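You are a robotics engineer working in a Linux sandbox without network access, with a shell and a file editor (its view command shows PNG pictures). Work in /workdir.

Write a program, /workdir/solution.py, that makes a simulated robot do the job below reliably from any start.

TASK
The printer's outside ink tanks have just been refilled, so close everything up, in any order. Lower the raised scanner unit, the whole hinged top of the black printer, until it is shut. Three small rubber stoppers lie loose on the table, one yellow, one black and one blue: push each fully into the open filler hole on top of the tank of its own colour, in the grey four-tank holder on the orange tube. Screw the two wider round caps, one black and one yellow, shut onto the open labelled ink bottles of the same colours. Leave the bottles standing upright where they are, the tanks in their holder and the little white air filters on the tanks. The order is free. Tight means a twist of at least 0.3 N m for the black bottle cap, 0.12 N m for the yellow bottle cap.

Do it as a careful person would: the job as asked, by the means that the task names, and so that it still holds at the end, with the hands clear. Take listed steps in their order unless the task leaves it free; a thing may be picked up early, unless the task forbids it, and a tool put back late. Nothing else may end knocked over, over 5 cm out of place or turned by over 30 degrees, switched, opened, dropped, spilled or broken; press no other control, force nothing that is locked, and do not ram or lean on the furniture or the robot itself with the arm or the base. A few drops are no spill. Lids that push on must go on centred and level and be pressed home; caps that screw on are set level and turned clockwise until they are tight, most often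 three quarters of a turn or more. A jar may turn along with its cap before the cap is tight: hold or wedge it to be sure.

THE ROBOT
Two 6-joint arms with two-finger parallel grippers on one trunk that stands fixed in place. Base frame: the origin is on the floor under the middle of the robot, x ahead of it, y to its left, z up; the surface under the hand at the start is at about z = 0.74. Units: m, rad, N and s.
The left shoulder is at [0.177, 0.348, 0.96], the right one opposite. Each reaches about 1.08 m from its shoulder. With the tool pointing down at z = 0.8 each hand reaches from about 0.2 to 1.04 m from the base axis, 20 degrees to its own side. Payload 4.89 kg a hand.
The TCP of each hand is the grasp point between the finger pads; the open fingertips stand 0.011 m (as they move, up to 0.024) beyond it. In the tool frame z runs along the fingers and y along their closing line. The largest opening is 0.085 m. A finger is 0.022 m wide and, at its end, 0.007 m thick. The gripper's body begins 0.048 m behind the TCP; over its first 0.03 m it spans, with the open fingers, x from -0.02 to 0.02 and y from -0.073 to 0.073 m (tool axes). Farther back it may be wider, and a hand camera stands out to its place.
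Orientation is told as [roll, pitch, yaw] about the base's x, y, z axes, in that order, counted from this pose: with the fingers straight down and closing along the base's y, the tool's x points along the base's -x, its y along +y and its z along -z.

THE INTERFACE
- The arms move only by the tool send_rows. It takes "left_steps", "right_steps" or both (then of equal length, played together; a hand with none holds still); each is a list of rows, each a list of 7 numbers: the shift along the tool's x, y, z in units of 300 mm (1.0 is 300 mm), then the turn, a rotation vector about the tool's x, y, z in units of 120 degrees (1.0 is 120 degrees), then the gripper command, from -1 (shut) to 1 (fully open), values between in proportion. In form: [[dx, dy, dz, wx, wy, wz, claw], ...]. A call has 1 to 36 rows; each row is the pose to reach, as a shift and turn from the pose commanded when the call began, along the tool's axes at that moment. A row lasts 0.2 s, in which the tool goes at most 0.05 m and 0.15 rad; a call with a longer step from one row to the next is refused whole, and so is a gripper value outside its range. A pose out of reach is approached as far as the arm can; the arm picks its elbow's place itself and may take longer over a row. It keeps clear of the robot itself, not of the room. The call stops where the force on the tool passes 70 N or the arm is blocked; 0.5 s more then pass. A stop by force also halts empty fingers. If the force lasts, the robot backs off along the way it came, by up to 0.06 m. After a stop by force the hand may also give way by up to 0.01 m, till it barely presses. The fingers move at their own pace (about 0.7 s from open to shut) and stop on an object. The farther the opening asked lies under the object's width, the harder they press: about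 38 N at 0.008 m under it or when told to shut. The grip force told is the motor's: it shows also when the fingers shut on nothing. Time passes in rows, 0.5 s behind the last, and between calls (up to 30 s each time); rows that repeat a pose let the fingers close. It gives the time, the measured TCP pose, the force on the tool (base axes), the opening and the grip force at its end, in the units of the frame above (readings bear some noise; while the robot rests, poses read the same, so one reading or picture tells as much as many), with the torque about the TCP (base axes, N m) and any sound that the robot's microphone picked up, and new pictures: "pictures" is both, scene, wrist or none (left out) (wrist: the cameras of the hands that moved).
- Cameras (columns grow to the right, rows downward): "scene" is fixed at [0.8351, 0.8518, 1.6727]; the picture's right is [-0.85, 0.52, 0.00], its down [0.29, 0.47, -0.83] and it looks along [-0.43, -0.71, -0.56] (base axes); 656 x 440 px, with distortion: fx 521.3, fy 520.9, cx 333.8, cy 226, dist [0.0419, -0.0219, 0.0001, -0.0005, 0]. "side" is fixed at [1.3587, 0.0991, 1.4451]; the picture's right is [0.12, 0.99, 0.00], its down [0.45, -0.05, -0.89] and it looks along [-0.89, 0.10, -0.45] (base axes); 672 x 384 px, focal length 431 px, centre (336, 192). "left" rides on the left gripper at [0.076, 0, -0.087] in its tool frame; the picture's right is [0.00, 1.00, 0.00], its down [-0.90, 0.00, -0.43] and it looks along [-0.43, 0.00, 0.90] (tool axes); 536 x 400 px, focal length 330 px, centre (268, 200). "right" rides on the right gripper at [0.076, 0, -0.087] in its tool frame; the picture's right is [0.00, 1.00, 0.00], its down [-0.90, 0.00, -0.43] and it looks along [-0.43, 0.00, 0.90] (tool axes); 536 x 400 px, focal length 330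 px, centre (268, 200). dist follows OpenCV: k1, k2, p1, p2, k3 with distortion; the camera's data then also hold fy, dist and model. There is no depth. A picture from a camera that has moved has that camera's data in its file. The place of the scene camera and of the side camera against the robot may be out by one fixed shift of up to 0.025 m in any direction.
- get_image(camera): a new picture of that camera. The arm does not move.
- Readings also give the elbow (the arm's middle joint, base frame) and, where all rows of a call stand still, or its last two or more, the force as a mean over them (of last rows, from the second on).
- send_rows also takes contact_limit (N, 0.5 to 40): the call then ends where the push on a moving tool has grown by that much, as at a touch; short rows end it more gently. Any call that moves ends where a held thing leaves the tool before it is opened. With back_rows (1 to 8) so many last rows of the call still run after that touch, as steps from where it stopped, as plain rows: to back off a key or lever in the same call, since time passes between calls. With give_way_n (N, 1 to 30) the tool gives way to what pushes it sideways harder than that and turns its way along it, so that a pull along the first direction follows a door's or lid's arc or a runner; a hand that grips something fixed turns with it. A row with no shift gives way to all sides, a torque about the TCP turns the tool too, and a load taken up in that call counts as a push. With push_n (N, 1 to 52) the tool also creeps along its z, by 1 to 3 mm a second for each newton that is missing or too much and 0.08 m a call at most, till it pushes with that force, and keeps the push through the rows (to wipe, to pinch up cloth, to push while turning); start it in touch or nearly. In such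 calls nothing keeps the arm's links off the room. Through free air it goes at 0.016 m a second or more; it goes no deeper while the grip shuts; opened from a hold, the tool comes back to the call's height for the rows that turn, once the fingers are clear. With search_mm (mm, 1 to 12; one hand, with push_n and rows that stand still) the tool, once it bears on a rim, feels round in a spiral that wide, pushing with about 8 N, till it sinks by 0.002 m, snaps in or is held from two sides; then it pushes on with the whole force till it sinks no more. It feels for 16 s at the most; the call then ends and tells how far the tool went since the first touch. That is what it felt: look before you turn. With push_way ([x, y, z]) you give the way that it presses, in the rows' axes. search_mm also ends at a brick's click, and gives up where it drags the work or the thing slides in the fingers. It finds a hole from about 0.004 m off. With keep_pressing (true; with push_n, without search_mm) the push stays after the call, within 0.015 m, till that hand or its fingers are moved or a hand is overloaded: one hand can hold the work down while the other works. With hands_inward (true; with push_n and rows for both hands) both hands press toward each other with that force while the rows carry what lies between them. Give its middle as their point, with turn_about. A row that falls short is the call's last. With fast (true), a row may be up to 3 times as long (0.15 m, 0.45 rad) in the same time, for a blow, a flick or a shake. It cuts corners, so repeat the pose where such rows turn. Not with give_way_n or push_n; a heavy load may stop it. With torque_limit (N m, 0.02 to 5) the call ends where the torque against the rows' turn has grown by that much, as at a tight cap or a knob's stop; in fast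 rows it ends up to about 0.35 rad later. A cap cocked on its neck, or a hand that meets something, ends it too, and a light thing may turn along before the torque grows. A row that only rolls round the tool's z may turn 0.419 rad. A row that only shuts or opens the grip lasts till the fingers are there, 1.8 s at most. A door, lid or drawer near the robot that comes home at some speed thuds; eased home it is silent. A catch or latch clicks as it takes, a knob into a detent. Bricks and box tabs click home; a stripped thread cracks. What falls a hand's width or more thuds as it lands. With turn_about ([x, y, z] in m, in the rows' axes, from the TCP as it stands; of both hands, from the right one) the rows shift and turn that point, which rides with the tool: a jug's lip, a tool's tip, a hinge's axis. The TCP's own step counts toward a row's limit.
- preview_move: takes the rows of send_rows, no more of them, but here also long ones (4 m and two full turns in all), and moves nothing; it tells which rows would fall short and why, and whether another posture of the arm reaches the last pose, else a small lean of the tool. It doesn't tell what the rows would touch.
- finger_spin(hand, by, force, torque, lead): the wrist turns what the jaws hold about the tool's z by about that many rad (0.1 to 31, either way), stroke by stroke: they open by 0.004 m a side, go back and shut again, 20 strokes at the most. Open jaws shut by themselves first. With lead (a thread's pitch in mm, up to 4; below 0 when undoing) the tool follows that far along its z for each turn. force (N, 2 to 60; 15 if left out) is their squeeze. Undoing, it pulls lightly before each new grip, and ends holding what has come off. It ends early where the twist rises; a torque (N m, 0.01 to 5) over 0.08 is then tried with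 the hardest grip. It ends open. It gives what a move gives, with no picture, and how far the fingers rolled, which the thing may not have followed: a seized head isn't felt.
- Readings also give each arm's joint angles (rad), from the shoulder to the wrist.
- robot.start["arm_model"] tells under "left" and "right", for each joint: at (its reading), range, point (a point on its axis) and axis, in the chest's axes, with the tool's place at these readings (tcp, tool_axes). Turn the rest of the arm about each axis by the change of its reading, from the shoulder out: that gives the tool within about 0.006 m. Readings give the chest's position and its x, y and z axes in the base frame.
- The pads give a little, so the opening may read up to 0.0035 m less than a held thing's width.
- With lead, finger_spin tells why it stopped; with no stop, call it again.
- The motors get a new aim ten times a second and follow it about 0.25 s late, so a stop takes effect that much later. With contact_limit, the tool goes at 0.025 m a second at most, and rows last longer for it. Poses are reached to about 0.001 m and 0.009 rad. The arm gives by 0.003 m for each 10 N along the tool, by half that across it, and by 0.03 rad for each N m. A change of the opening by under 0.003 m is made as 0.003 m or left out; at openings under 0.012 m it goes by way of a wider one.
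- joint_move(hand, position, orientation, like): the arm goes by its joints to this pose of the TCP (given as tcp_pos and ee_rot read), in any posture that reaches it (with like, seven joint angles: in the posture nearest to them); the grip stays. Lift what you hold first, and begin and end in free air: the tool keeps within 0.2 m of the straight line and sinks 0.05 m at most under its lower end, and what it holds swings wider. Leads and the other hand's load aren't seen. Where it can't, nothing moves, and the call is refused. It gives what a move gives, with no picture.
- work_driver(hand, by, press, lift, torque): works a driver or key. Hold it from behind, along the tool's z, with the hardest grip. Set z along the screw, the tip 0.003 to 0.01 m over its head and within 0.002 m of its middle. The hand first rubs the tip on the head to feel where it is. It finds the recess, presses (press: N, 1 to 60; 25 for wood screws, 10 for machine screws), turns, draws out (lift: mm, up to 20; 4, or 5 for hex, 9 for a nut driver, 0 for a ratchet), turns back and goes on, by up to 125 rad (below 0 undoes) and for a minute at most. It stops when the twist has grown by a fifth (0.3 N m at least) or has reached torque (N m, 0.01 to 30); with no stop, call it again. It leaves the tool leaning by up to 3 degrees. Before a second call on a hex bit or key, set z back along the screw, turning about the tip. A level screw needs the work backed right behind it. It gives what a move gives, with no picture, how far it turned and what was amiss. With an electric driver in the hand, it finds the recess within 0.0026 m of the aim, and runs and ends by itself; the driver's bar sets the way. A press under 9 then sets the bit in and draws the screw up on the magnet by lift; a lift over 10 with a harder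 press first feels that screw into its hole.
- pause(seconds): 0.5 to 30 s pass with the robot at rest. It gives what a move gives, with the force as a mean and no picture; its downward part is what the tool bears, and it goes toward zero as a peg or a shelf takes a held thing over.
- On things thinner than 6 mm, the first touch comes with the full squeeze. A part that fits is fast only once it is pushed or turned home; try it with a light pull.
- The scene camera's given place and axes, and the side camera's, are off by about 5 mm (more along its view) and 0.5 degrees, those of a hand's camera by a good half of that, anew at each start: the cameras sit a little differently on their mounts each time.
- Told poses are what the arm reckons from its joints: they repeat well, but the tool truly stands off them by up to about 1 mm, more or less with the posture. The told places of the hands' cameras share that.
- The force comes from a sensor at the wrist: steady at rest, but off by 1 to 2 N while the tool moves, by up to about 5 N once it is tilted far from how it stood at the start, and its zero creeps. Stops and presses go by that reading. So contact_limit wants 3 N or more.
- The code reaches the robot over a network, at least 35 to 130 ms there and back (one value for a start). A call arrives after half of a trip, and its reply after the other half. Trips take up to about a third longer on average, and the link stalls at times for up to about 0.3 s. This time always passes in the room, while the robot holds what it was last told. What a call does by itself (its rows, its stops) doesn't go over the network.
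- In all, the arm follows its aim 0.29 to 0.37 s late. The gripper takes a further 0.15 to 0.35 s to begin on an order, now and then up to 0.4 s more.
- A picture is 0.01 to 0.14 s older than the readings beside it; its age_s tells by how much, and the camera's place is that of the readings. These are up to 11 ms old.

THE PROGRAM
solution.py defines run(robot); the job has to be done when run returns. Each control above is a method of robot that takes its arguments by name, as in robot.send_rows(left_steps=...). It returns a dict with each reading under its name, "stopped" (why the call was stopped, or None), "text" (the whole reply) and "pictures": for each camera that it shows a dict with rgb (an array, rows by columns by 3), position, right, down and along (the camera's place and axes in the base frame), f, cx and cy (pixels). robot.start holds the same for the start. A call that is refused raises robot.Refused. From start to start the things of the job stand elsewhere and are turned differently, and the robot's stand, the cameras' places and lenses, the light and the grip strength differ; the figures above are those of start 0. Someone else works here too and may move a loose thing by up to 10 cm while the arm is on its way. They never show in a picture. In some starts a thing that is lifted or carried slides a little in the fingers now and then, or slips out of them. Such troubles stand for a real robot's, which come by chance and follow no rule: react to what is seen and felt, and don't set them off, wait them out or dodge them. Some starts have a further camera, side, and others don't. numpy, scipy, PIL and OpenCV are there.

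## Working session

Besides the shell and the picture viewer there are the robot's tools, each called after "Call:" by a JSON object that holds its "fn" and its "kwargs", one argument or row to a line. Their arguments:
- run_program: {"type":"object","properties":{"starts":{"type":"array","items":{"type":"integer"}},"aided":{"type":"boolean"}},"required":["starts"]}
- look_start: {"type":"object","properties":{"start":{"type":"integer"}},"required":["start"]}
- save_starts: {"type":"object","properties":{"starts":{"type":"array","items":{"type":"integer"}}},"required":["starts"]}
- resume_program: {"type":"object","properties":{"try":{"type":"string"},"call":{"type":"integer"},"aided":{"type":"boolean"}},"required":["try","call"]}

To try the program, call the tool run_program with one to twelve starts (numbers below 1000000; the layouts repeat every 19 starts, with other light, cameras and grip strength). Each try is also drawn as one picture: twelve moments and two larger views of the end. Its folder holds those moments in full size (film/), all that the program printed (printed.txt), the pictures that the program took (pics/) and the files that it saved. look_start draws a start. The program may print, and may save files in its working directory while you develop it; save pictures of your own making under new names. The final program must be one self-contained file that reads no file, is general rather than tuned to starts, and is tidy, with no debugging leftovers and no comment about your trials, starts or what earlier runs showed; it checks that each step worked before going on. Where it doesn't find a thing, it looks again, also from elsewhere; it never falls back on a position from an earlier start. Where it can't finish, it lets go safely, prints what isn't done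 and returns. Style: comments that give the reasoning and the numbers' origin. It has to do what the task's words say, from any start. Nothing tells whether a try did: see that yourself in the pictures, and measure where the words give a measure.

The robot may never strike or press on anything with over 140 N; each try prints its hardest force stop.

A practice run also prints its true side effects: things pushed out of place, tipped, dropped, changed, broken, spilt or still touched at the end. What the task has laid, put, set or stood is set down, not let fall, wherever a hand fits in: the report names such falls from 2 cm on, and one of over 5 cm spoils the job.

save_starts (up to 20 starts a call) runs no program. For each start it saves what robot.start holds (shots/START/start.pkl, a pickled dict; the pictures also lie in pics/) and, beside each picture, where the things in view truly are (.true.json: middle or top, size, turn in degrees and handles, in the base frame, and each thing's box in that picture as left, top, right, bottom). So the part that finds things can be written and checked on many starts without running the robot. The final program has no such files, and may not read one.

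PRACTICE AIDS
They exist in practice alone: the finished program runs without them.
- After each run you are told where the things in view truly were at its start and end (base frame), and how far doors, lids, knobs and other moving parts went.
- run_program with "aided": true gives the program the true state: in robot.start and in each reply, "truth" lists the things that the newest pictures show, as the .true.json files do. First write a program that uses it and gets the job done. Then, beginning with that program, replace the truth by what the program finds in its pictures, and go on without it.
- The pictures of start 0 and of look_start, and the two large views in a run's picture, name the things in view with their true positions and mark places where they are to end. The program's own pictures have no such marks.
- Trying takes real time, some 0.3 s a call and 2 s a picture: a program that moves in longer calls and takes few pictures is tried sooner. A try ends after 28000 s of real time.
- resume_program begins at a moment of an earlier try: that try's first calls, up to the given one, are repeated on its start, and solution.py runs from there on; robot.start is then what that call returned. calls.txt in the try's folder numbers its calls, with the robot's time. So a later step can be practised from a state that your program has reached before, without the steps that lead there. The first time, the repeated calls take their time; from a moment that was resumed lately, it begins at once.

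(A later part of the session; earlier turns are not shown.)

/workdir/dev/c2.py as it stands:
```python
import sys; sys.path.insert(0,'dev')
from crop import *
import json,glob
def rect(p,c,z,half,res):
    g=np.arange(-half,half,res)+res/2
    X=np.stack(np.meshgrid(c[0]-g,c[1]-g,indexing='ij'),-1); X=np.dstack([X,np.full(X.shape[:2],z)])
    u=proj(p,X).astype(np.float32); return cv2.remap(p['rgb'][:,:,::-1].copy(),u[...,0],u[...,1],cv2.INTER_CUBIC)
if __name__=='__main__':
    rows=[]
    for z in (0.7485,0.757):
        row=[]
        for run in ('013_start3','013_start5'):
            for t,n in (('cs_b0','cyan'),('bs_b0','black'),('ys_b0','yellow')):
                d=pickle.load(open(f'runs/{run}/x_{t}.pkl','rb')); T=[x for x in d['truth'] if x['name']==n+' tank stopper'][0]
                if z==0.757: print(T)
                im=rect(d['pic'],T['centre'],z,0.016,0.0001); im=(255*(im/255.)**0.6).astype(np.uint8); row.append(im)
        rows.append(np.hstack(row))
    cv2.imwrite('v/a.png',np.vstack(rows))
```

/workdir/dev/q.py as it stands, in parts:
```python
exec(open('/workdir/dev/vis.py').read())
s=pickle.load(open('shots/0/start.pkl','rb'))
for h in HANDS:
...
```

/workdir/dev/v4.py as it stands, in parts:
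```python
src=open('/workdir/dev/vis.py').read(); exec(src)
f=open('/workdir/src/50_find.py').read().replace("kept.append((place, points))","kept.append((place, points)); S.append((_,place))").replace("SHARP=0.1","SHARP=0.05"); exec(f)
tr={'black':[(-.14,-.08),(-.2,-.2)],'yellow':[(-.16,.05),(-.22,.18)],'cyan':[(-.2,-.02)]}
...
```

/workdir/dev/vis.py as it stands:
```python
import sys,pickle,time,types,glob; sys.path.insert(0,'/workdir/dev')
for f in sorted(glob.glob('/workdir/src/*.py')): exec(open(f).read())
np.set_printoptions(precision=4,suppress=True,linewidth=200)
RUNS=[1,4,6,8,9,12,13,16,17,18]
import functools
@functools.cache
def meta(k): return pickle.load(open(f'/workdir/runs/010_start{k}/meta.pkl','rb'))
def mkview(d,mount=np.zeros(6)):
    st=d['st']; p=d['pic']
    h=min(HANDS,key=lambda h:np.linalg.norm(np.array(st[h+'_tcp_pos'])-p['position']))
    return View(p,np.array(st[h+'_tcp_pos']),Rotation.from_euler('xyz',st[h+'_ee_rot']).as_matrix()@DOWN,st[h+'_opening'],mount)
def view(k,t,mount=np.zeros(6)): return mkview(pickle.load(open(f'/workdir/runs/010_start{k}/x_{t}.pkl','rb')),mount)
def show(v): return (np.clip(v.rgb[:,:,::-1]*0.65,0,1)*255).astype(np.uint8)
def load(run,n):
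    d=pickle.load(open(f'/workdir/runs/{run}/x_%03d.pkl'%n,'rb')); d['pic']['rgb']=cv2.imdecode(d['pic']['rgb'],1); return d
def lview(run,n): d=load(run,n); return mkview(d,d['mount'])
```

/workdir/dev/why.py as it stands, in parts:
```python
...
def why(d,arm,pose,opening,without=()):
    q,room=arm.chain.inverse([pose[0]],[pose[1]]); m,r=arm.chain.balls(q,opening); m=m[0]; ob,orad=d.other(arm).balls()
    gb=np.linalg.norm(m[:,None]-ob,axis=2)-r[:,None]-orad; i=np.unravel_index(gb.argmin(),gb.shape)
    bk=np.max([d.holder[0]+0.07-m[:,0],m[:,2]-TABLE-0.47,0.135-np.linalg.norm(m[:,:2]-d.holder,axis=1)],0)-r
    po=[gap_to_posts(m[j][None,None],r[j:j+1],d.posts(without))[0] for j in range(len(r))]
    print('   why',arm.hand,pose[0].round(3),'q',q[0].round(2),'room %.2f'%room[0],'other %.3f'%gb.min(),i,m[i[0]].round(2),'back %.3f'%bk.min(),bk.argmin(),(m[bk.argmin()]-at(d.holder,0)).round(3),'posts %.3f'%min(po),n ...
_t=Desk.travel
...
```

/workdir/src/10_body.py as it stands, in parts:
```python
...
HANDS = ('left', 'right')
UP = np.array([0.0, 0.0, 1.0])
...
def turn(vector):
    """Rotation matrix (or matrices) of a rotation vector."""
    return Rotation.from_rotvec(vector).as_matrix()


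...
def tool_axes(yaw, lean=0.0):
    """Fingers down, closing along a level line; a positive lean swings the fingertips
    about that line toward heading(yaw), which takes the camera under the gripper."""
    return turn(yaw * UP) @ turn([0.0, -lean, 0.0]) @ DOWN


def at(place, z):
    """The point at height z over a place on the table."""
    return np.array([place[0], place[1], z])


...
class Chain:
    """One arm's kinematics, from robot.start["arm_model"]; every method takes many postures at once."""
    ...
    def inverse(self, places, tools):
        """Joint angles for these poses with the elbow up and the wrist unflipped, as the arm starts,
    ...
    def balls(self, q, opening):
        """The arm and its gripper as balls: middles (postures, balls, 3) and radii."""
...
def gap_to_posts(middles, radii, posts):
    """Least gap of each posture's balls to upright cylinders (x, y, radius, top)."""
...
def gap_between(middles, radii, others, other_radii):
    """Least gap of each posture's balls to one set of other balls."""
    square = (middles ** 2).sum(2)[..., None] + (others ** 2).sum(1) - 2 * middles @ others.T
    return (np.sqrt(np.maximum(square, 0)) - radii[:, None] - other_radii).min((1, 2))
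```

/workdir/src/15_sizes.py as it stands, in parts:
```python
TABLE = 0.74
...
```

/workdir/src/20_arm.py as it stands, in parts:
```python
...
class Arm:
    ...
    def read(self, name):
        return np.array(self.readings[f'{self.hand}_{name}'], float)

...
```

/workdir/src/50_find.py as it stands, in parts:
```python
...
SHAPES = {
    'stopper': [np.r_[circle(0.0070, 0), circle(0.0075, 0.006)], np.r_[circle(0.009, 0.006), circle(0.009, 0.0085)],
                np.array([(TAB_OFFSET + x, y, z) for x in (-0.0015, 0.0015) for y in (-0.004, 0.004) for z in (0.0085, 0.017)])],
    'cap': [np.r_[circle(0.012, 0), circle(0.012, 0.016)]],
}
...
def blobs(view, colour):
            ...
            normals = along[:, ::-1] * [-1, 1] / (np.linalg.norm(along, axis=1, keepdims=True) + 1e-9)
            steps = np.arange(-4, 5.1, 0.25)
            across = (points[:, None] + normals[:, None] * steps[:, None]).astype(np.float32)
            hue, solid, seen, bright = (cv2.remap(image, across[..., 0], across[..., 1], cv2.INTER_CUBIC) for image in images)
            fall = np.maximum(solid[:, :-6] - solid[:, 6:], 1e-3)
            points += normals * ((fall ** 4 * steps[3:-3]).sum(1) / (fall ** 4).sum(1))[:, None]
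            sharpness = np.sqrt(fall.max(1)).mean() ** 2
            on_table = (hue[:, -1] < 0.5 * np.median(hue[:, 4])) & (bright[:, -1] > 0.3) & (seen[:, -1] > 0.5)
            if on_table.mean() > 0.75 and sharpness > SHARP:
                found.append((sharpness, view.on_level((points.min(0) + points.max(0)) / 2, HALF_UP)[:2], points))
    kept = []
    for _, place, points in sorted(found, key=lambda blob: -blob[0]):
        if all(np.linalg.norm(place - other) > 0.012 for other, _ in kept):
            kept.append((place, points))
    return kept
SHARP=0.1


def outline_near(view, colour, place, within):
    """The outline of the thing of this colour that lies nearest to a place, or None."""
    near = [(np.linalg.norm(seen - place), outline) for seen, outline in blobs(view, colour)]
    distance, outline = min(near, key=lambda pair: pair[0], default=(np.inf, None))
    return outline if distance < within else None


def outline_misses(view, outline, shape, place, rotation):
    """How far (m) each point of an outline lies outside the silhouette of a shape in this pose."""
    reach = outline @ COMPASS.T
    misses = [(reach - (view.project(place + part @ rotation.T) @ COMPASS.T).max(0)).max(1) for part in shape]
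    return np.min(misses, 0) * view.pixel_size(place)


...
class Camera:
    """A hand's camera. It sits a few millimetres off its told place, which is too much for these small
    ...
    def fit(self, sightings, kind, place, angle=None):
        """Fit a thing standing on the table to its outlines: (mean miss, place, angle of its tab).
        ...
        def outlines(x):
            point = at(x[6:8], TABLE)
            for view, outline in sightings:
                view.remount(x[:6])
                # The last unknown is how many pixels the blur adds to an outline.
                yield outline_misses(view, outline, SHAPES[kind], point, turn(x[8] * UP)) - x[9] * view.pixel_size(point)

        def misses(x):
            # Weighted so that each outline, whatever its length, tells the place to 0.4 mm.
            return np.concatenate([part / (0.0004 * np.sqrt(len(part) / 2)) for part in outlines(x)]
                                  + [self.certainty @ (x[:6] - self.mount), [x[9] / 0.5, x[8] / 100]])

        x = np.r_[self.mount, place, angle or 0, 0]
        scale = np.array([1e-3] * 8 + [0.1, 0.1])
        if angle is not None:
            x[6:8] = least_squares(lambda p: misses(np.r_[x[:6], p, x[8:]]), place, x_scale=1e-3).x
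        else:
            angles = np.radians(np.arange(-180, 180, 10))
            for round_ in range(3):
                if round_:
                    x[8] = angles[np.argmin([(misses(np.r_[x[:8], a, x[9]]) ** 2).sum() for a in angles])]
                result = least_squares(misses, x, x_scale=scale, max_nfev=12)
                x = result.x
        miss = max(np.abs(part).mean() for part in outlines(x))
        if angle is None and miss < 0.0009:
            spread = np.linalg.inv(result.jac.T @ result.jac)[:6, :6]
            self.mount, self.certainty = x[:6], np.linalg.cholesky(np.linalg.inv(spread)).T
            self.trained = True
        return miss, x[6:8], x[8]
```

Call:
{"fn": "resume_program", "kwargs": {
  "try": "017_start0",
  "call": 145
}}

```text
start 0: the program ran to its end; ended at 253 s after 500 calls; force stops 0; side effects: none; picture: runs/020_start0/film.png
truly, at the start (base frame, m): scanner unit middle [0.954, 0.239, 0.987], turned to 31.3 degrees (shut 0.0, open 50.0); cyan tank stopper middle [0.33, -0.05, 0.748], turned -90.0 degrees; cyan ink tank middle [0.552, -0.052, 0.782], turned -90.0 degrees; yellow tank stopper middle [0.37, 0.02, 0.748], turned -90.0 degrees; yellow ink tank middle [0.508, -0.008, 0.782], turned -90.0 degrees; black tank stopper middle [0.39, -0.11, 0.748], turned -90.0 degrees; black ink tank middle [0.507, -0.052, 0.782], turned -90.0 degrees; black ink bottle middle [0.435, -0.183, 0.801], turned -84.0 degrees; yellow ink bottle middle [0.431, 0.138, 0.801], turned -127.0 degrees; spray bottle trigger middle [0.555, 0.587, 0.965], turned to -0.0 degrees (shut 0.0, open 20.0)
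truly, at the end (base frame, m): scanner unit middle [0.954, 0.239, 0.987], turned to 31.3 degrees (shut 0.0, open 50.0); cyan tank stopper middle [0.331, -0.05, 0.748], turned -99.0 degrees; cyan ink tank middle [0.553, -0.052, 0.782], turned -90.0 degrees; yellow tank stopper middle [0.508, -0.009, 0.825], turned -95.0 degrees; yellow ink tank middle [0.508, -0.009, 0.782], turned -90.0 degrees; black tank stopper middle [0.39, -0.11, 0.748], turned -90.0 degrees; black ink tank middle [0.508, -0.052, 0.782], turned -90.0 degrees; black ink bottle middle [0.435, -0.183, 0.801], turned -84.0 degrees; yellow ink bottle middle [0.431, 0.139, 0.801], turned -128.0 degrees; spray bottle trigger middle [0.555, 0.587, 0.965], turned to -0.0 degrees (shut 0.0, open 20.0)
truly, parts that move: scanner unit turns from 0 (shut) to 50 (open) degrees: 31.3 at the start, 31.3 to 31.3 on the way, 31.3 at the end; spray bottle trigger turns from 0 (shut) to 20 (open) degrees: -0 at the start, -0 to -0 on the way, -0 at the end
500 125.55988121032715
```

```bash
cd /workdir && cat > dev/x4.py <<'E'
exec(open('/workdir/dev/vis.py').read())
import re,collections
O=pickle.load(open('runs/020_start0/prev.pkl','rb')); st=pickle.load(open('shots/0/start.pkl','rb')); C={h:Chain(st,h) for h in HANDS}
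print(collections.Counter(re.sub(r'[-\d., ]+',' ',t)[:110].replace('left','').replace('right','') for _,_,t in O).most_common(12))
good,bad=[],[]
for h,poses,t in O:
    if 'REFUSED' in t: continue
    q,room=C[h].inverse([p for p,_ in poses],[r for _,r in poses]); m=re.search(r'\(row (\d+): ([^;]*);',t); n=int(m[1])-1 if m else len(poses)
    M,R=C[h].balls(q,0.07)
    for i in range(min(n+1,len(poses))):
        b=M[i]; hand=slice(33,None)
        d=np.linalg.norm(b[hand,None]-b[11:25],axis=2)-R[hand,None]-R[11:25]; k=np.unravel_index(d.argmin(),d.shape)
        up=(np.linalg.norm(b[21:,None]-b[:8],axis=2)-R[21:,None]-R[:8]).min()
        mast=(np.hypot(b[:,0],b[:,1])-R).min(); plate=(np.maximum(b[:,0]-0.17,b[:,2]-0.80)-R).min()
        base=gap_to_posts(b[None,21:],R[21:],[(0.06,0.42,0.065,1.03),(0.06,-0.42,0.065,1.03)])[0]
        (bad if i==n else good).append((h,q[i],d.min(),k,up,mast,plate,base,m[2] if m and i==n else '',room[i]))
print(len(good),len(bad))
for j,nm in ((2,'self'),(4,'up'),(5,'mast'),(6,'plate'),(7,'base')): print(nm,np.sort([g[j] for g in good])[[0,1,2,5,10,30]])
for b in sorted(bad,key=lambda b:b[2])[:70]:
    if 'body' in b[8] or 1: print(b[0][0],b[1].round(2),'self %.3f'%b[2],[int(x) for x in b[3]],'up %.3f mast %.3f plate %.3f base %.3f room %.2f'%(*b[4:8],b[9]),b[8][-25:])
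E
python dev/x4.py
```

```text
[('every row is in reach', 396), (" hand would fall short: row (row : the arm would meet the robot's body; short by m and rad; no clear post", 26), (" hand would fall short: row (row : the arm would meet the robot's body; short by m and rad; no clear postu", 22), (' hand would fall short: row (row : the arm would meet the other arm; short by m and rad; no clear posture ', 17), (' hand would fall short: row (row : the arm would meet the other arm; short by m and rad; no clear posture', 17), (' hand would fall short: row (row : joint at its end ( is at the shoulder); short by m and rad; another pos', 9), (" hand would fall short: row (row : the arm would meet the robot's body; short by m and rad; another postur", 8), (' hand would fall short: row (row : joint at its end ( is at the shoulder); short by m and rad; another po', 4), (" hand would fall short: row (row : the arm would meet the robot's body; short by m and rad; another postu", 1)]
10230 104
self [0.0184 0.0184 0.0184 0.0184 0.0195 0.0237]
up [0.0122 0.0137 0.0169 0.0178 0.0207 0.0323]
mast [-0.0032 -0.0032 -0.0032  0.0166  0.0192  0.0334]
plate [-0.0218 -0.0203 -0.0181 -0.0114 -0.0046  0.0091]
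base [0.0152 0.0252 0.0257 0.031  0.0343 0.0414]
l [0.41 0.22 2.79 3.45 2.64 1.08] self 0.018 [38, 10] up 0.008 mast 0.212 plate 0.079 base 0.034 room 0.07 uld meet the robot's body
r [-0.03  0.11  2.79  3.    2.66  1.47] self 0.021 [14, 10] up 0.008 mast 0.229 plate 0.089 base 0.030 room 0.07 uld meet the robot's body
l [0.84 0.36 2.47 3.32 2.61 1.02] self 0.022 [38, 10] up 0.118 mast 0.131 plate 0.085 base 0.160 room 0.29 uld meet the robot's body
l [0.92 0.68 1.63 2.68 2.58 1.03] self 0.024 [38, 10] up 0.268 mast 0.107 plate 0.100 base 0.272 room 0.31 uld meet the robot's body
l [0.55 0.49 2.   2.64 2.62 1.39] self 0.024 [38, 10] up 0.230 mast 0.191 plate 0.100 base 0.328 room 0.27 uld meet the robot's body
r [1.26 0.67 2.17 3.15 2.59 1.22] self 0.025 [14, 10] up 0.198 mast -0.003 plate -0.020 base 0.254 room 0.31 uld meet the robot's body
l [0.71 0.17 2.32 2.49 2.62 1.45] self 0.025 [38, 10] up 0.161 mast 0.169 plate 0.100 base 0.202 room 0.27 uld meet the robot's body
l [0.74 0.15 2.34 2.52 2.61 1.41] self 0.026 [38, 10] up 0.157 mast 0.160 plate 0.100 base 0.196 room 0.28 uld meet the robot's body
r [1.17 0.68 1.59 2.24 2.66 1.61] self 0.026 [52, 11] up 0.266 mast 0.065 plate 0.082 base 0.168 room 0.23  would meet the other arm
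l [0.33 0.06 2.61 2.69 2.64 1.55] self 0.026 [38, 10] up 0.075 mast 0.224 plate 0.100 base 0.093 room 0.25 uld meet the robot's body
l [0.18 0.12 2.36 2.51 2.6  1.42] self 0.027 [38, 10] up 0.152 mast 0.226 plate 0.100 base 0.186 room 0.29 uld meet the robot's body
l [0.69 0.12 2.38 2.61 2.57 1.32] self 0.028 [38, 10] up 0.146 mast 0.172 plate 0.100 base 0.180 room 0.32 uld meet the robot's body
l [1.16 0.69 1.42 1.73 2.55 2.02] self 0.030 [45, 9] up 0.266 mast 0.065 plate 0.085 base 0.159 room 0.35  would meet the other arm
l [1.17 0.55 1.63 1.49 2.52 2.37] self 0.030 [45, 9] up 0.268 mast 0.101 plate 0.067 base 0.199 room 0.37  would meet the other arm
l [1.11 0.91 1.36 2.61 2.53 1.15] self 0.030 [38, 10] up 0.267 mast 0.043 plate 0.100 base 0.152 room 0.36  would meet the other arm
r [1.15 0.79 1.55 2.89 2.52 0.91] self 0.031 [14, 10] up 0.271 mast 0.046 plate 0.100 base 0.167 room 0.37  would meet the other arm
l [1.21 0.48 1.66 1.98 2.53 1.54] self 0.031 [52, 11] up 0.264 mast 0.101 plate 0.100 base 0.168 room 0.36  would meet the other arm
l [1.14 0.82 2.31 3.75 2.52 0.84] self 0.032 [43, 10] up 0.173 mast 0.043 plate -0.001 base 0.207 room 0.37 uld meet the robot's body
r [1.05 0.82 2.43 3.88 2.52 0.85] self 0.032 [52, 11] up 0.136 mast 0.065 plate 0.009 base 0.156 room 0.37 uld meet the robot's body
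l [1.16 0.59 1.5  1.7  2.51 1.92] self 0.033 [52, 11] up 0.266 mast 0.091 plate 0.100 base 0.178 room 0.39  would meet the other arm
l [1.23 0.6  1.67 2.69 2.5  0.9 ] self 0.033 [52, 11] up 0.264 mast 0.088 plate 0.100 base 0.144 room 0.39  would meet the other arm
l [1.22 0.9  0.94 1.33 2.48 2.06] self 0.033 [52, 12] up 0.271 mast 0.015 plate 0.100 base 0.092 room 0.41  would meet the other arm
l [1.16 0.79 1.55 2.96 2.45 0.82] self 0.034 [52, 12] up 0.271 mast 0.044 plate 0.090 base 0.159 room 0.45  would meet the other arm
l [1.26 0.7  1.68 3.07 2.43 0.67] self 0.034 [52, 12] up 0.268 mast 0.058 plate 0.097 base 0.123 room 0.46  would meet the other arm
l [0.97 0.87 2.19 3.88 2.4  0.61] self 0.035 [52, 12] up 0.202 mast 0.091 plate -0.008 base 0.245 room 0.50 uld meet the robot's body
r [1.23 0.78 1.1  1.3  2.38 2.19] self 0.036 [52, 12] up 0.272 mast 0.036 plate 0.100 base 0.099 room 0.51  would meet the other arm
l [0.91 0.96 2.59 4.46 2.22 0.45] self 0.036 [52, 7] up 0.090 mast 0.109 plate -0.007 base 0.081 room 0.27 uld meet the robot's body
l [1.22 0.65 1.29 1.29 2.37 2.13] self 0.036 [52, 12] up 0.272 mast 0.074 plate 0.100 base 0.129 room 0.52  would meet the other arm
l [1.2  0.66 1.31 1.35 2.35 2.22] self 0.037 [52, 12] up 0.271 mast 0.070 plate 0.100 base 0.138 room 0.54  would meet the other arm
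l [1.2  0.59 1.43 1.36 2.34 2.27] self 0.037 [52, 12] up 0.271 mast 0.091 plate 0.100 base 0.157 room 0.55  would meet the other arm
r [0.72 0.85 2.42 4.08 2.32 0.57] self 0.037 [52, 12] up 0.142 mast 0.158 plate 0.003 base 0.161 room 0.45 uld meet the robot's body
r [1.13 0.65 1.4  1.18 2.29 2.64] self 0.038 [52, 12] up 0.275 mast 0.076 plate 0.073 base 0.181 room 0.42  would meet the other arm
r [1.1  0.65 1.49 1.23 2.29 2.67] self 0.038 [52, 12] up 0.274 mast 0.079 plate 0.068 base 0.189 room 0.39  would meet the other arm
l [1.11 0.81 2.51 4.19 2.29 0.51] self 0.038 [52, 12] up 0.116 mast 0.052 plate -0.023 base 0.130 room 0.36 uld meet the robot's body
r [1.04 0.9  1.9  3.63 2.27 0.53] self 0.039 [52, 12] up 0.255 mast 0.067 plate 0.004 base 0.261 room 0.63 uld meet the robot's body
r [1.03 0.83 2.22 3.99 2.26 0.44] self 0.039 [52, 12] up 0.196 mast 0.069 plate 0.004 base 0.238 room 0.63 uld meet the robot's body
r [1.18 0.91 1.93 3.73 2.18 0.43] self 0.041 [52, 12] up 0.252 mast 0.023 plate -0.002 base 0.187 room 0.71 uld meet the robot's body
l [1.11 0.61 1.51 1.25 2.18 2.69] self 0.041 [52, 12] up 0.274 mast 0.086 plate 0.056 base 0.195 room 0.37  would meet the other arm
r [0.79 0.94 2.62 4.44 2.15 0.42] self 0.042 [52, 12] up 0.079 mast 0.140 plate 0.004 base 0.074 room 0.24 uld meet the robot's body
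r [1.08 0.83 2.18 3.98 2.12 0.34] self 0.043 [52, 12] up 0.205 mast 0.057 plate 0.007 base 0.256 room 0.68 uld meet the robot's body
l [0.98 0.86 2.24 4.15 2.02 0.24] self 0.046 [52, 12] up 0.194 mast 0.084 plate -0.008 base 0.230 room 0.61 uld meet the robot's body
r [0.79 0.94 2.61 4.59 1.98 0.23] self 0.047 [52, 12] up 0.085 mast 0.141 plate -0.002 base 0.079 room 0.17 uld meet the robot's body
l [0.79 0.89 2.38 4.28 1.95 0.23] self 0.049 [52, 12] up 0.154 mast 0.141 plate -0.014 base 0.169 room 0.48 uld meet the robot's body
l [1.21 0.43 2.13 2.58 1.92 1.54] self 0.049 [52, 12] up 0.202 mast 0.020 plate -0.007 base 0.230 room 0.73 uld meet the robot's body
l [-0.24 -1.17  2.49  1.44  1.9  -1.91] self 0.050 [52, 12] up 0.054 mast 0.196 plate 0.100 base 0.007 room 0.37 uld meet the robot's body
l [ 1.17  0.54  1.39  1.81  1.9  -1.2 ] self 0.050 [52, 12] up 0.263 mast 0.107 plate 0.100 base 0.141 room 0.99  would meet the other arm
r [ 1.17  0.77  1.28  1.91  1.9  -1.18] self 0.050 [52, 12] up 0.262 mast 0.046 plate 0.064 base 0.111 room 1.00  would meet the other arm
l [1.17 0.66 1.91 3.54 1.89 0.21] self 0.050 [52, 12] up 0.248 mast 0.070 plate 0.080 base 0.139 room 0.95  would meet the other arm
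r [-0.78 -0.93  2.55  1.46  1.88  2.06] self 0.050 [52, 12] up 0.016 mast 0.059 plate 0.100 base 0.031 room 0.31 uld meet the robot's body
r [1.18 0.23 1.47 1.75 1.88 1.22] self 0.051 [52, 12] up 0.264 mast 0.078 plate 0.100 base 0.205 room 1.01  would meet the other arm
r [1.05 0.92 1.86 3.86 1.88 0.16] self 0.051 [52, 12] up 0.262 mast 0.063 plate -0.004 base 0.207 room 0.91 uld meet the robot's body
r [1.17 0.64 1.21 1.63 1.84 2.27] self 0.052 [52, 12] up 0.266 mast 0.076 plate 0.100 base 0.080 room 0.78  would meet the other arm
r [1.16 0.41 1.51 1.74 1.83 1.9 ] self 0.052 [52, 13] up 0.264 mast 0.134 plate 0.100 base 0.120 room 1.06  would meet the other arm
r [1.14 0.52 1.31 1.83 1.57 1.93] self 0.052 [52, 13] up 0.263 mast 0.112 plate 0.100 base 0.073 room 1.06  would meet the other arm
r [1.2  0.48 1.31 1.54 1.79 2.28] self 0.052 [52, 13] up 0.268 mast 0.128 plate 0.100 base 0.086 room 0.78  would meet the other arm
r [1.22 0.57 1.12 1.46 1.84 2.3 ] self 0.052 [52, 13] up 0.270 mast 0.097 plate 0.100 base 0.072 room 0.76  would meet the other arm
r [-0.95 -0.62  2.55  1.7   1.83  2.33] self 0.052 [52, 13] up 0.058 mast 0.083 plate 0.099 base 0.086 room 0.31 uld meet the robot's body
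r [-0.75 -0.73  2.33  1.9   1.44  2.49] self 0.052 [52, 13] up 0.169 mast 0.077 plate 0.100 base 0.193 room 0.53 nd (1 is at the shoulder)
r [1.15 0.58 1.28 1.86 1.57 2.52] self 0.052 [52, 13] up 0.262 mast 0.093 plate 0.100 base 0.074 room 0.54  would meet the other arm
r [1.11 0.55 1.26 1.82 1.57 0.92] self 0.052 [52, 13] up 0.263 mast 0.103 plate 0.100 base 0.120 room 1.01  would meet the other arm
r [-1.09 -0.24  2.51  1.23  1.14 -2.9 ] self 0.052 [52, 13] up -0.000 mast 0.238 plate 0.097 base 0.100 room 0.15 uld meet the robot's body
r [1.16 0.72 0.78 1.15 1.49 0.22] self 0.052 [52, 13] up 0.278 mast 0.058 plate 0.100 base 0.086 room 0.53  would meet the other arm
r [-0.12 -0.7   2.58  1.54  1.5   0.2 ] self 0.052 [52, 13] up 0.016 mast 0.212 plate 0.088 base 0.070 room 0.29 uld meet the robot's body
r [0.86 0.92 2.5  4.44 1.81 0.15] self 0.052 [52, 13] up 0.121 mast 0.123 plate -0.013 base 0.121 room 0.32 uld meet the robot's body
r [0.63 0.9  2.53 4.42 1.78 0.13] self 0.052 [52, 13] up 0.107 mast 0.177 plate -0.002 base 0.110 room 0.33 uld meet the robot's body
r [0.35 1.04 2.61 4.72 1.67 0.06] self 0.052 [52, 13] up 0.087 mast 0.217 plate -0.021 base 0.065 room 0.05 uld meet the robot's body
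r [0.56 0.97 2.41 4.5  1.66 0.04] self 0.052 [52, 13] up 0.151 mast 0.190 plate -0.031 base 0.149 room 0.27 uld meet the robot's body
r [ 0.56 -0.21  2.02  1.52  1.52 -2.63] self 0.052 [52, 13] up 0.232 mast 0.232 plate 0.100 base 0.240 room 0.42 nd (1 is at the shoulder)
r [-0.82  0.19  2.78  2.18  0.77 -2.51] self 0.052 [52, 13] up 0.029 mast 0.303 plate 0.084 base 0.038 room 0.08 uld meet the robot's body
r [ 0.69  0.93  2.3   4.29  1.26 -0.17] self 0.052 [52, 13] up 0.180 mast 0.165 plate -0.019 base 0.198 room 0.47 uld meet the robot's body
```

```bash
cd /workdir && cat > dev/x4.py <<'E'
exec(open('/workdir/dev/vis.py').read())
import re,collections
O=pickle.load(open('runs/020_start0/prev.pkl','rb')); st=pickle.load(open('shots/0/start.pkl','rb')); C={h:Chain(st,h) for h in HANDS}
park={h:C[h].balls(C[h].inverse([0.42,0.48*(1 if h=='left' else -1),1.34],tool_axes(0))[0],0.085) for h in HANDS}
good,bad=[],[]
for h,poses,t in O:
    q,room=C[h].inverse([p for p,_ in poses],[r for _,r in poses]); m=re.search(r'\(row (\d+): ([^;]*);',t); n=int(m[1])-1 if m else len(poses)
    M,R=C[h].balls(q,0.07); o=park[HANDS[1-HANDS.index(h)]]
    for i in range(min(n+1,len(poses))):
        b=M[i]
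        up=(np.linalg.norm(b[21:,None]-b[:8],axis=2)-R[21:,None]-R[:8]).min()
        mast=(np.hypot(b[:,0],b[:,1])-R).min(); plate=(np.maximum(b[:,0]-0.17,b[:,2]-0.80)-R).min()
        base=gap_to_posts(b[None,21:],R[21:],[(0.06,0.42,0.065,1.03),(0.06,-0.42,0.065,1.03)])[0]
        other=gap_between(b[None],R,o[0][0],o[1])[0]
        if q[i,4]<2.55 and plate>0.01 and other>0: (bad if i==n else good).append((h,q[i],other,poses[i][0],up,mast,plate,base,m[2] if m and i==n else '',room[i],q[max(i-1,0)],np.abs(np.diff(q[:i+1],axis=0)).max() if i else 0))
print(len(good),len(bad))
print('good q3',np.sort([g[1][2] for g in good])[::-1][[0,10,30,100,300]],'other',np.sort([g[2] for g in good])[[0,3,10,30]])
for b in sorted(bad,key=lambda b:b[8]): print(b[0][0],b[1].round(2),'other %.3f'%b[2],b[3].round(2),'up %.3f mast %.3f plate %.3f base %.3f room %.2f'%(*b[4:8],b[9]),b[8][:8],b[8][-10:],'jump %.2f'%b[11])
E
python dev/x4.py
```

```text
9946 53
good q3 [2.7794 2.7654 2.7326 2.6743 2.5761] other [0.0006 0.0052 0.0163 0.0256]
r [ 0.56 -0.21  2.02  1.52  1.52 -2.63] other 0.311 [ 0.25 -0.13  1.02] up 0.232 mast 0.232 plate 0.100 base 0.240 room 0.42 joint 6   shoulder) jump 0.10
l [-0.89 -0.59  2.01  1.16  1.63  2.26] other 0.290 [0.27 0.49 1.11] up 0.141 mast 0.092 plate 0.100 base 0.153 room 0.80 joint 6   shoulder) jump 0.12
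l [-0.43 -0.22  1.93  1.38  1.64  2.81] other 0.390 [0.39 0.44 1.06] up 0.240 mast 0.198 plate 0.100 base 0.256 room 0.25 joint 6   shoulder) jump 0.13
l [ 0.9   0.02  2.1   2.36  1.81 -2.29] other 0.203 [ 0.31 -0.01  0.97] up 0.208 mast 0.127 plate 0.100 base 0.270 room 0.76 joint 6   shoulder) jump 0.10
r [ 0.88  0.22  1.57  1.79  1.57 -2.26] other 0.169 [0.32 0.11 1.05] up 0.264 mast 0.200 plate 0.100 base 0.291 room 0.79 joint 6   shoulder) jump 0.10
r [-0.75 -0.73  2.33  1.9   1.44  2.49] other 0.286 [ 0.37 -0.48  1.06] up 0.169 mast 0.077 plate 0.100 base 0.193 room 0.53 joint 6   shoulder) jump 0.12
l [ 0.68  0.27  1.8   1.77  1.41 -2.56] other 0.232 [ 0.33 -0.02  0.93] up 0.257 mast 0.190 plate 0.100 base 0.364 room 0.49 joint 6   shoulder) jump 0.09
l [ 0.49 -0.61  2.47  2.18  1.63 -2.79] other 0.359 [0.27 0.17 1.  ] up 0.126 mast 0.221 plate 0.100 base 0.135 room 0.27 joint 6   shoulder) jump 0.11
l [ 0.9  -0.07  1.82  1.75  1.57 -2.28] other 0.169 [ 0.24 -0.02  1.07] up 0.256 mast 0.133 plate 0.100 base 0.318 room 0.77 joint 6   shoulder) jump 0.09
l [ 0.59 -0.16  1.93  1.45  1.44 -2.66] other 0.283 [0.25 0.09 1.05] up 0.254 mast 0.233 plate 0.100 base 0.268 room 0.39 joint 6   shoulder) jump 0.10
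r [ 0.97  0.51  1.33  1.84  1.57 -2.19] other 0.120 [0.34 0.22 0.98] up 0.263 mast 0.122 plate 0.100 base 0.227 room 0.87 joint 6   shoulder) jump 0.10
l [ 1.04 -0.28  2.23  2.16  1.84 -2.18] other 0.214 [0.2  0.05 1.02] up 0.188 mast 0.103 plate 0.100 base 0.221 room 0.63 joint 6   shoulder) jump 0.09
l [ 1.05 -0.11  1.97  2.07  1.82 -2.14] other 0.150 [ 0.23 -0.03  1.06] up 0.235 mast 0.079 plate 0.100 base 0.301 room 0.89 joint 6   shoulder) jump 0.09
l [1.16 0.69 1.42 1.73 2.55 2.02] other 0.016 [ 0.38 -0.15  0.92] up 0.266 mast 0.065 plate 0.085 base 0.159 room 0.35 the arm   other arm jump 0.18
r [1.17 0.64 1.21 1.63 1.84 2.27] other 0.005 [0.26 0.23 0.94] up 0.266 mast 0.076 plate 0.100 base 0.080 room 0.78 the arm   other arm jump 0.19
l [1.17 0.55 1.63 1.49 2.52 2.37] other 0.049 [ 0.32 -0.04  0.92] up 0.268 mast 0.101 plate 0.067 base 0.199 room 0.37 the arm   other arm jump 0.17
l [ 1.17  0.54  1.39  1.81  1.9  -1.2 ] other 0.019 [ 0.26 -0.21  0.95] up 0.263 mast 0.107 plate 0.100 base 0.141 room 0.99 the arm   other arm jump 0.13
l [ 1.07  0.36  1.51  2.18  1.4  -0.49] other 0.009 [ 0.24 -0.27  1.04] up 0.259 mast 0.156 plate 0.100 base 0.126 room 1.15 the arm   other arm jump 0.12
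l [1.12 0.49 1.24 1.73 1.57 0.51] other 0.013 [ 0.24 -0.26  1.03] up 0.264 mast 0.120 plate 0.100 base 0.115 room 0.99 the arm   other arm jump 0.12
l [1.11 0.91 1.36 2.61 2.53 1.15] other 0.020 [ 0.46 -0.25  0.87] up 0.267 mast 0.043 plate 0.100 base 0.152 room 0.36 the arm   other arm jump 0.15
r [1.18 0.23 1.47 1.75 1.88 1.22] other 0.032 [0.23 0.15 1.1 ] up 0.264 mast 0.078 plate 0.100 base 0.205 room 1.01 the arm   other arm jump 0.15
l [1.2  0.59 1.43 1.36 2.34 2.27] other 0.010 [ 0.3  -0.09  0.94] up 0.271 mast 0.091 plate 0.100 base 0.157 room 0.55 the arm   other arm jump 0.18
r [1.1  0.65 1.49 1.23 2.29 2.67] other 0.044 [0.31 0.02 0.9 ] up 0.274 mast 0.079 plate 0.068 base 0.189 room 0.39 the arm   other arm jump 0.17
r [1.15 0.79 1.55 2.89 2.52 0.91] other 0.037 [0.42 0.23 0.92] up 0.271 mast 0.046 plate 0.100 base 0.167 room 0.37 the arm   other arm jump 0.14
l [1.17 0.66 1.91 3.54 1.89 0.21] other 0.012 [ 0.29 -0.26  0.92] up 0.248 mast 0.070 plate 0.080 base 0.139 room 0.95 the arm   other arm jump 0.16
r [1.13 0.65 1.4  1.18 2.29 2.64] other 0.024 [0.31 0.05 0.92] up 0.275 mast 0.076 plate 0.073 base 0.181 room 0.42 the arm   other arm jump 0.17
l [1.11 0.61 1.51 1.25 2.18 2.69] other 0.042 [ 0.28 -0.02  0.9 ] up 0.274 mast 0.086 plate 0.056 base 0.195 room 0.37 the arm   other arm jump 0.17
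l [1.16 0.59 1.5  1.7  2.51 1.92] other 0.032 [ 0.36 -0.12  0.95] up 0.266 mast 0.091 plate 0.100 base 0.178 room 0.39 the arm   other arm jump 0.18
l [1.16 0.79 1.55 2.96 2.45 0.82] other 0.032 [ 0.41 -0.25  0.92] up 0.271 mast 0.044 plate 0.090 base 0.159 room 0.45 the arm   other arm jump 0.14
l [1.21 0.48 1.66 1.98 2.53 1.54] other 0.036 [ 0.33 -0.12  0.97] up 0.264 mast 0.101 plate 0.100 base 0.168 room 0.36 the arm   other arm jump 0.17
l [1.23 0.6  1.67 2.69 2.5  0.9 ] other 0.019 [ 0.35 -0.21  0.96] up 0.264 mast 0.088 plate 0.100 base 0.144 room 0.39 the arm   other arm jump 0.15
l [-0.72 -0.19  2.48  1.27  1.08 -2.86] other 0.399 [0.29 0.29 0.92] up 0.027 mast 0.220 plate 0.100 base 0.123 room 0.20 the arm  bot's body jump 0.13
r [-0.51  0.34  2.79  3.22  0.56 -1.46] other 0.478 [ 0.45 -0.25  0.85] up 0.010 mast 0.266 plate 0.100 base 0.038 room 0.07 the arm  bot's body jump 0.38
l [-0.88 -0.88  2.73  1.84  1.57  0.61] other 0.247 [0.26 0.45 0.88] up 0.005 mast 0.031 plate 0.065 base 0.048 room 0.13 the arm  bot's body jump 0.12
r [-1.09 -0.24  2.51  1.23  1.14 -2.9 ] other 0.406 [ 0.29 -0.36  0.92] up -0.000 mast 0.238 plate 0.097 base 0.100 room 0.15 the arm  bot's body jump 0.17
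l [-1.14  0.15  2.78  2.57  0.51 -1.98] other 0.543 [0.46 0.46 0.85] up 0.019 mast 0.347 plate 0.100 base 0.037 room 0.08 the arm  bot's body jump 0.22
l [-0.24 -1.17  2.49  1.44  1.9  -1.91] other 0.437 [0.18 0.39 1.01] up 0.054 mast 0.196 plate 0.100 base 0.007 room 0.37 the arm  bot's body jump 0.12
l [-0.82 -0.2   2.37  1.19  1.23 -2.8 ] other 0.400 [0.29 0.35 0.95] up 0.026 mast 0.223 plate 0.100 base 0.116 room 0.25 the arm  bot's body jump 0.14
r [-0.3   0.01  2.79  3.06  1.33 -0.74] other 0.426 [ 0.39 -0.32  0.81] up 0.005 mast 0.245 plate 0.098 base 0.025 room 0.07 the arm  bot's body jump 0.19
r [-0.78 -0.93  2.55  1.46  1.88  2.06] other 0.267 [ 0.18 -0.46  0.95] up 0.016 mast 0.059 plate 0.100 base 0.031 room 0.31 the arm  bot's body jump 0.12
r [-0.45  0.29  2.78  2.48  0.63 -2.27] other 0.467 [ 0.34 -0.19  0.8 ] up 0.022 mast 0.259 plate 0.088 base 0.041 room 0.09 the arm  bot's body jump 0.17
l [-1.45 -0.36  2.43  1.19  1.17 -2.69] other 0.402 [0.3  0.48 0.95] up 0.020 mast 0.217 plate 0.100 base 0.110 room 0.37 the arm  bot's body jump 0.18
l [-0.75 -0.24  2.8   3.2   0.82 -0.69] other 0.385 [0.48 0.41 0.96] up 0.005 mast 0.203 plate 0.100 base 0.009 room 0.07 the arm  bot's body jump 0.47
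l [ 0.13 -0.85  2.62  1.78  1.57  1.5 ] other 0.398 [0.21 0.27 0.92] up 0.040 mast 0.226 plate 0.100 base 0.086 room 0.24 the arm  bot's body jump 0.25
r [-0.82  0.19  2.78  2.18  0.77 -2.51] other 0.505 [ 0.35 -0.28  0.8 ] up 0.029 mast 0.303 plate 0.084 base 0.038 room 0.08 the arm  bot's body jump 0.17
r [-1.15 -0.96  2.28  1.06  1.39 -2.36] other 0.199 [ 0.25 -0.41  1.04] up 0.019 mast 0.003 plate 0.100 base 0.074 room 0.58 the arm  bot's body jump 0.27
l [-1.2  -0.91  2.57  1.57  1.23 -1.83] other 0.207 [0.31 0.47 0.95] up 0.030 mast 0.021 plate 0.100 base 0.100 room 0.29 the arm  bot's body jump 0.20
r [-0.12 -0.7   2.58  1.54  1.5   0.2 ] other 0.445 [ 0.19 -0.28  0.91] up 0.016 mast 0.212 plate 0.088 base 0.070 room 0.29 the arm  bot's body jump 0.14
r [-1.08  0.18  2.79  2.4   0.58 -2.22] other 0.535 [ 0.43 -0.4   0.83] up 0.019 mast 0.339 plate 0.091 base 0.034 room 0.07 the arm  bot's body jump 0.17
l [ 0.18 -1.06  2.81  2.07  1.7  -2.77] other 0.456 [0.22 0.29 0.9 ] up 0.022 mast 0.227 plate 0.084 base 0.022 room 0.05 the arm  bot's body jump 0.12
r [-0.86  0.06  2.77  2.22  0.7  -2.31] other 0.495 [ 0.39 -0.32  0.83] up 0.029 mast 0.309 plate 0.100 base 0.035 room 0.09 the arm  bot's body jump 0.17
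r [-0.95 -0.62  2.55  1.7   1.83  2.33] other 0.280 [ 0.21 -0.51  0.92] up 0.058 mast 0.083 plate 0.099 base 0.086 room 0.31 the arm  bot's body jump 0.12
l [-0.99 -0.45  2.51  1.2   1.02 -2.6 ] other 0.326 [0.32 0.34 0.95] up 0.017 mast 0.145 plate 0.100 base 0.117 room 0.36 the arm  bot's body jump 0.16
```

```bash
cd /workdir && ls runs/010_start1 | tr '\n' ' '; sed -n 1,60p dev/c3.py | cut -c1-220; grep -n "fit" runs/017_start0/log.txt | awk '{print $2,$4,$6}' | tr '\n' ';'
```

```text
calls.txt film film.png meta.pkl pics printed.txt solution.py x_bk0.pkl x_bk1.pkl x_bk2.pkl x_bk3.pkl x_bk4.pkl x_by0.pkl x_by1.pkl x_by2.pkl x_by3.pkl x_by4.pkl x_ck0.pkl x_ck1.pkl x_cy0.pkl x_cy1.pkl x_f0.pkl x_f1.pkl x_f2.pkl x_f3.pkl x_s0.pkl x_s1.pkl x_s2.pkl x_s3.pkl x_sc0.pkl x_sk0.pkl x_sy0.pkl x_t0.pkl x_t1.pkl x_t2.pkl x_t3.pkl x_t4.pkl x_t5.pkl x_t6.pkl x_t7.pkl import sys; sys.path.insert(0,'dev')
from c2 import *
rows=[]
for k in (12,6,17):
    c=meta(k)['c']
    rows.append(np.hstack([(255*(rect(load(k,t)['pic'],c,0.822,0.05,0.00026)[:384,:384]/255.)**0.7).astype(np.uint8) for t in ('t1','t2','t5','t6','t7')]))
cv2.imwrite('v/a.png',np.vstack(rows))
38.1 fit miss;47.0 fit miss;81.8 fit miss;112.0 fit miss;125.6 fit miss;170.0 fit miss;193.4 fit miss;202.5 fit miss;280.0 fit miss;288.8 fit miss;336.5 fit miss;386.5 fit miss;459.8 fit miss;507.3 fit miss;581.9 fit miss;593.1 fit miss;651.3 fit miss;
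```

```bash
cd /workdir && python - <<'E'
p='src/50_find.py'; s=open(p).read()
s=s.replace("sharpness > SHARP:","sharpness > 0.12:").replace("SHARP=0.1\n","")
s=s.replace('''        def misses(x):
            # Weighted so that each outline, whatever its length, tells the place to 0.4 mm.
            return np.concatenate([part / (0.0004 * np.sqrt(len(part) / 2)) for part in outlines(x)]
''','''        def misses(x):
            # Each outline, whatever its length, tells the place to about 0.4 mm. Where a hard shadow has
            # joined it, it is far off, so large misses count with their logarithm only (Cauchy's loss).
            return np.concatenate([np.sign(part) * np.sqrt(np.log1p((part / 0.0004) ** 2) * 2 / len(part)) for part in outlines(x)]
''')
s=s.replace("miss = max(np.abs(part).mean() for part in outlines(x))","miss = np.median([np.percentile(np.abs(part), 60) for part in outlines(x)])")
s=s.replace("x[6:8] = least_squares(lambda p: misses(np.r_[x[:6], p, x[8:]]), place, x_scale=1e-3).x","x[6:8] = least_squares(lambda p: misses(np.r_[x[:6], p, x[8:]]), place, x_scale=1e-3).x")
open(p,'w').write(s)
E
cat > dev/v3.py <<'E'
exec(open('/workdir/dev/vis.py').read())
class A: pass
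R='017_start0'; cam=Camera(A())
for ns,col,kind,c in (((13,15,17,19,21,23),'cyan','stopper',(.33,-.05)),((47,49,51),'black','stopper',(.39,-.11)),((64,66,68),'yellow','stopper',(.37,.02)),((103,105,107),'black','cap',(.33,-.23)),((168,170,172),'cyan','stopper',(.331,-.05)),((207,209,211),'black','stopper',(.39,-.11)),((239,241,243),'black','cap',(.33,-.23)),((282,284,286),'black','stopper',(.39,-.11)),((355,357,359),'black','stopper',(.39,-.11))):
    V=[mkview(load(R,n),cam.mount) for n in ns]; c=np.array(c); t0=time.time()
    si=[(v,outline_near(v,col,c,0.02)) for v in V]; r=cam.fit(si,kind,c+[0.005,-0.005]); print(col,kind,'%.2f'%(r[0]*1e3),(r[1]-c)*1e3,np.degrees(r[2]).round(),(cam.mount*1e3).round(1),'%.2f s'%(time.time()-t0),[round(np.percentile(np.abs(outline_misses(v,o,SHAPES[kind],at(r[1],TABLE),turn(r[2]*UP))),60)*1e3,2) for v,o in si])
E
python dev/v3.py; python -c "
import pickle;print(pickle.load(open('dev/mounts.pkl','rb')))" | head -5
```

```text
cyan stopper 0.17 [-0.8003 -0.166 ] -50.0 [-1.4 -1.1  1.   1.   0.1 -0.5] 0.37 s [np.float64(0.5), np.float64(0.39), np.float64(0.27), np.float64(0.41), np.float64(0.36), np.float64(0.58)]
black stopper 0.18 [-0.6471 -0.4139] -144.0 [-1.4 -1.1  0.9  1.   0.2 -0.8] 0.24 s [np.float64(0.65), np.float64(0.38), np.float64(0.36)]
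yellow stopper 0.41 [-0.8319 -0.3722] 138.0 [-1.4 -1.2  0.7  0.9  0.4 -1.1] 0.17 s [np.float64(0.81), np.float64(0.42), np.float64(0.52)]
black cap 0.22 [-0.9765 -0.2131] -9.0 [-1.6 -1.3  0.7  0.9  1.1 -2.1] 0.16 s [np.float64(0.51), np.float64(0.62), np.float64(0.46)]
cyan stopper 0.39 [-1.3362  0.1447] -50.0 [-1.7 -1.3  0.7  0.8  1.5 -2.3] 0.18 s [np.float64(0.48), np.float64(0.38), np.float64(0.59)]
black stopper 0.18 [-0.7884 -0.342 ] -144.0 [-1.7 -1.3  0.7  0.8  1.6 -2.2] 0.25 s [np.float64(0.92), np.float64(0.36), np.float64(0.38)]
black cap 0.24 [-0.8835 -0.1432] 10.0 [-1.9 -1.3  0.7  0.8  2.2 -2.2] 0.15 s [np.float64(0.51), np.float64(0.7), np.float64(0.46)]
black stopper 0.17 [-0.9231 -0.3455] -140.0 [-2.  -1.4  0.7  0.7  2.4 -2.2] 0.20 s [np.float64(0.64), np.float64(0.37), np.float64(0.32)]
black stopper 0.23 [-0.8358 -0.3757] -140.0 [-2.  -1.4  0.7  0.7  2.6 -2.2] 0.20 s [np.float64(0.55), np.float64(0.38), np.float64(0.36)]
{1: array([ 0.00168329,  0.00388185, -0.00199803, -0.00261733,  0.00118171,
       -0.00134183]), 4: array([ 0.00010262,  0.00198319,  0.00296149,  0.00148766, -0.00033463,
       -0.00210139]), 6: array([-0.00025944, -0.001185  , -0.00139735, -0.00011203, -0.00189192,
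       -0.00329719]), 8: array([-0.00229008,  0.00403026,  0.00094195,  0.00460098, -0.00088323,
        0.00194676]), 9: array([ 0.00151486,  0.00162385, -0.00333555, -0.0021137 , -0.00019556,
```

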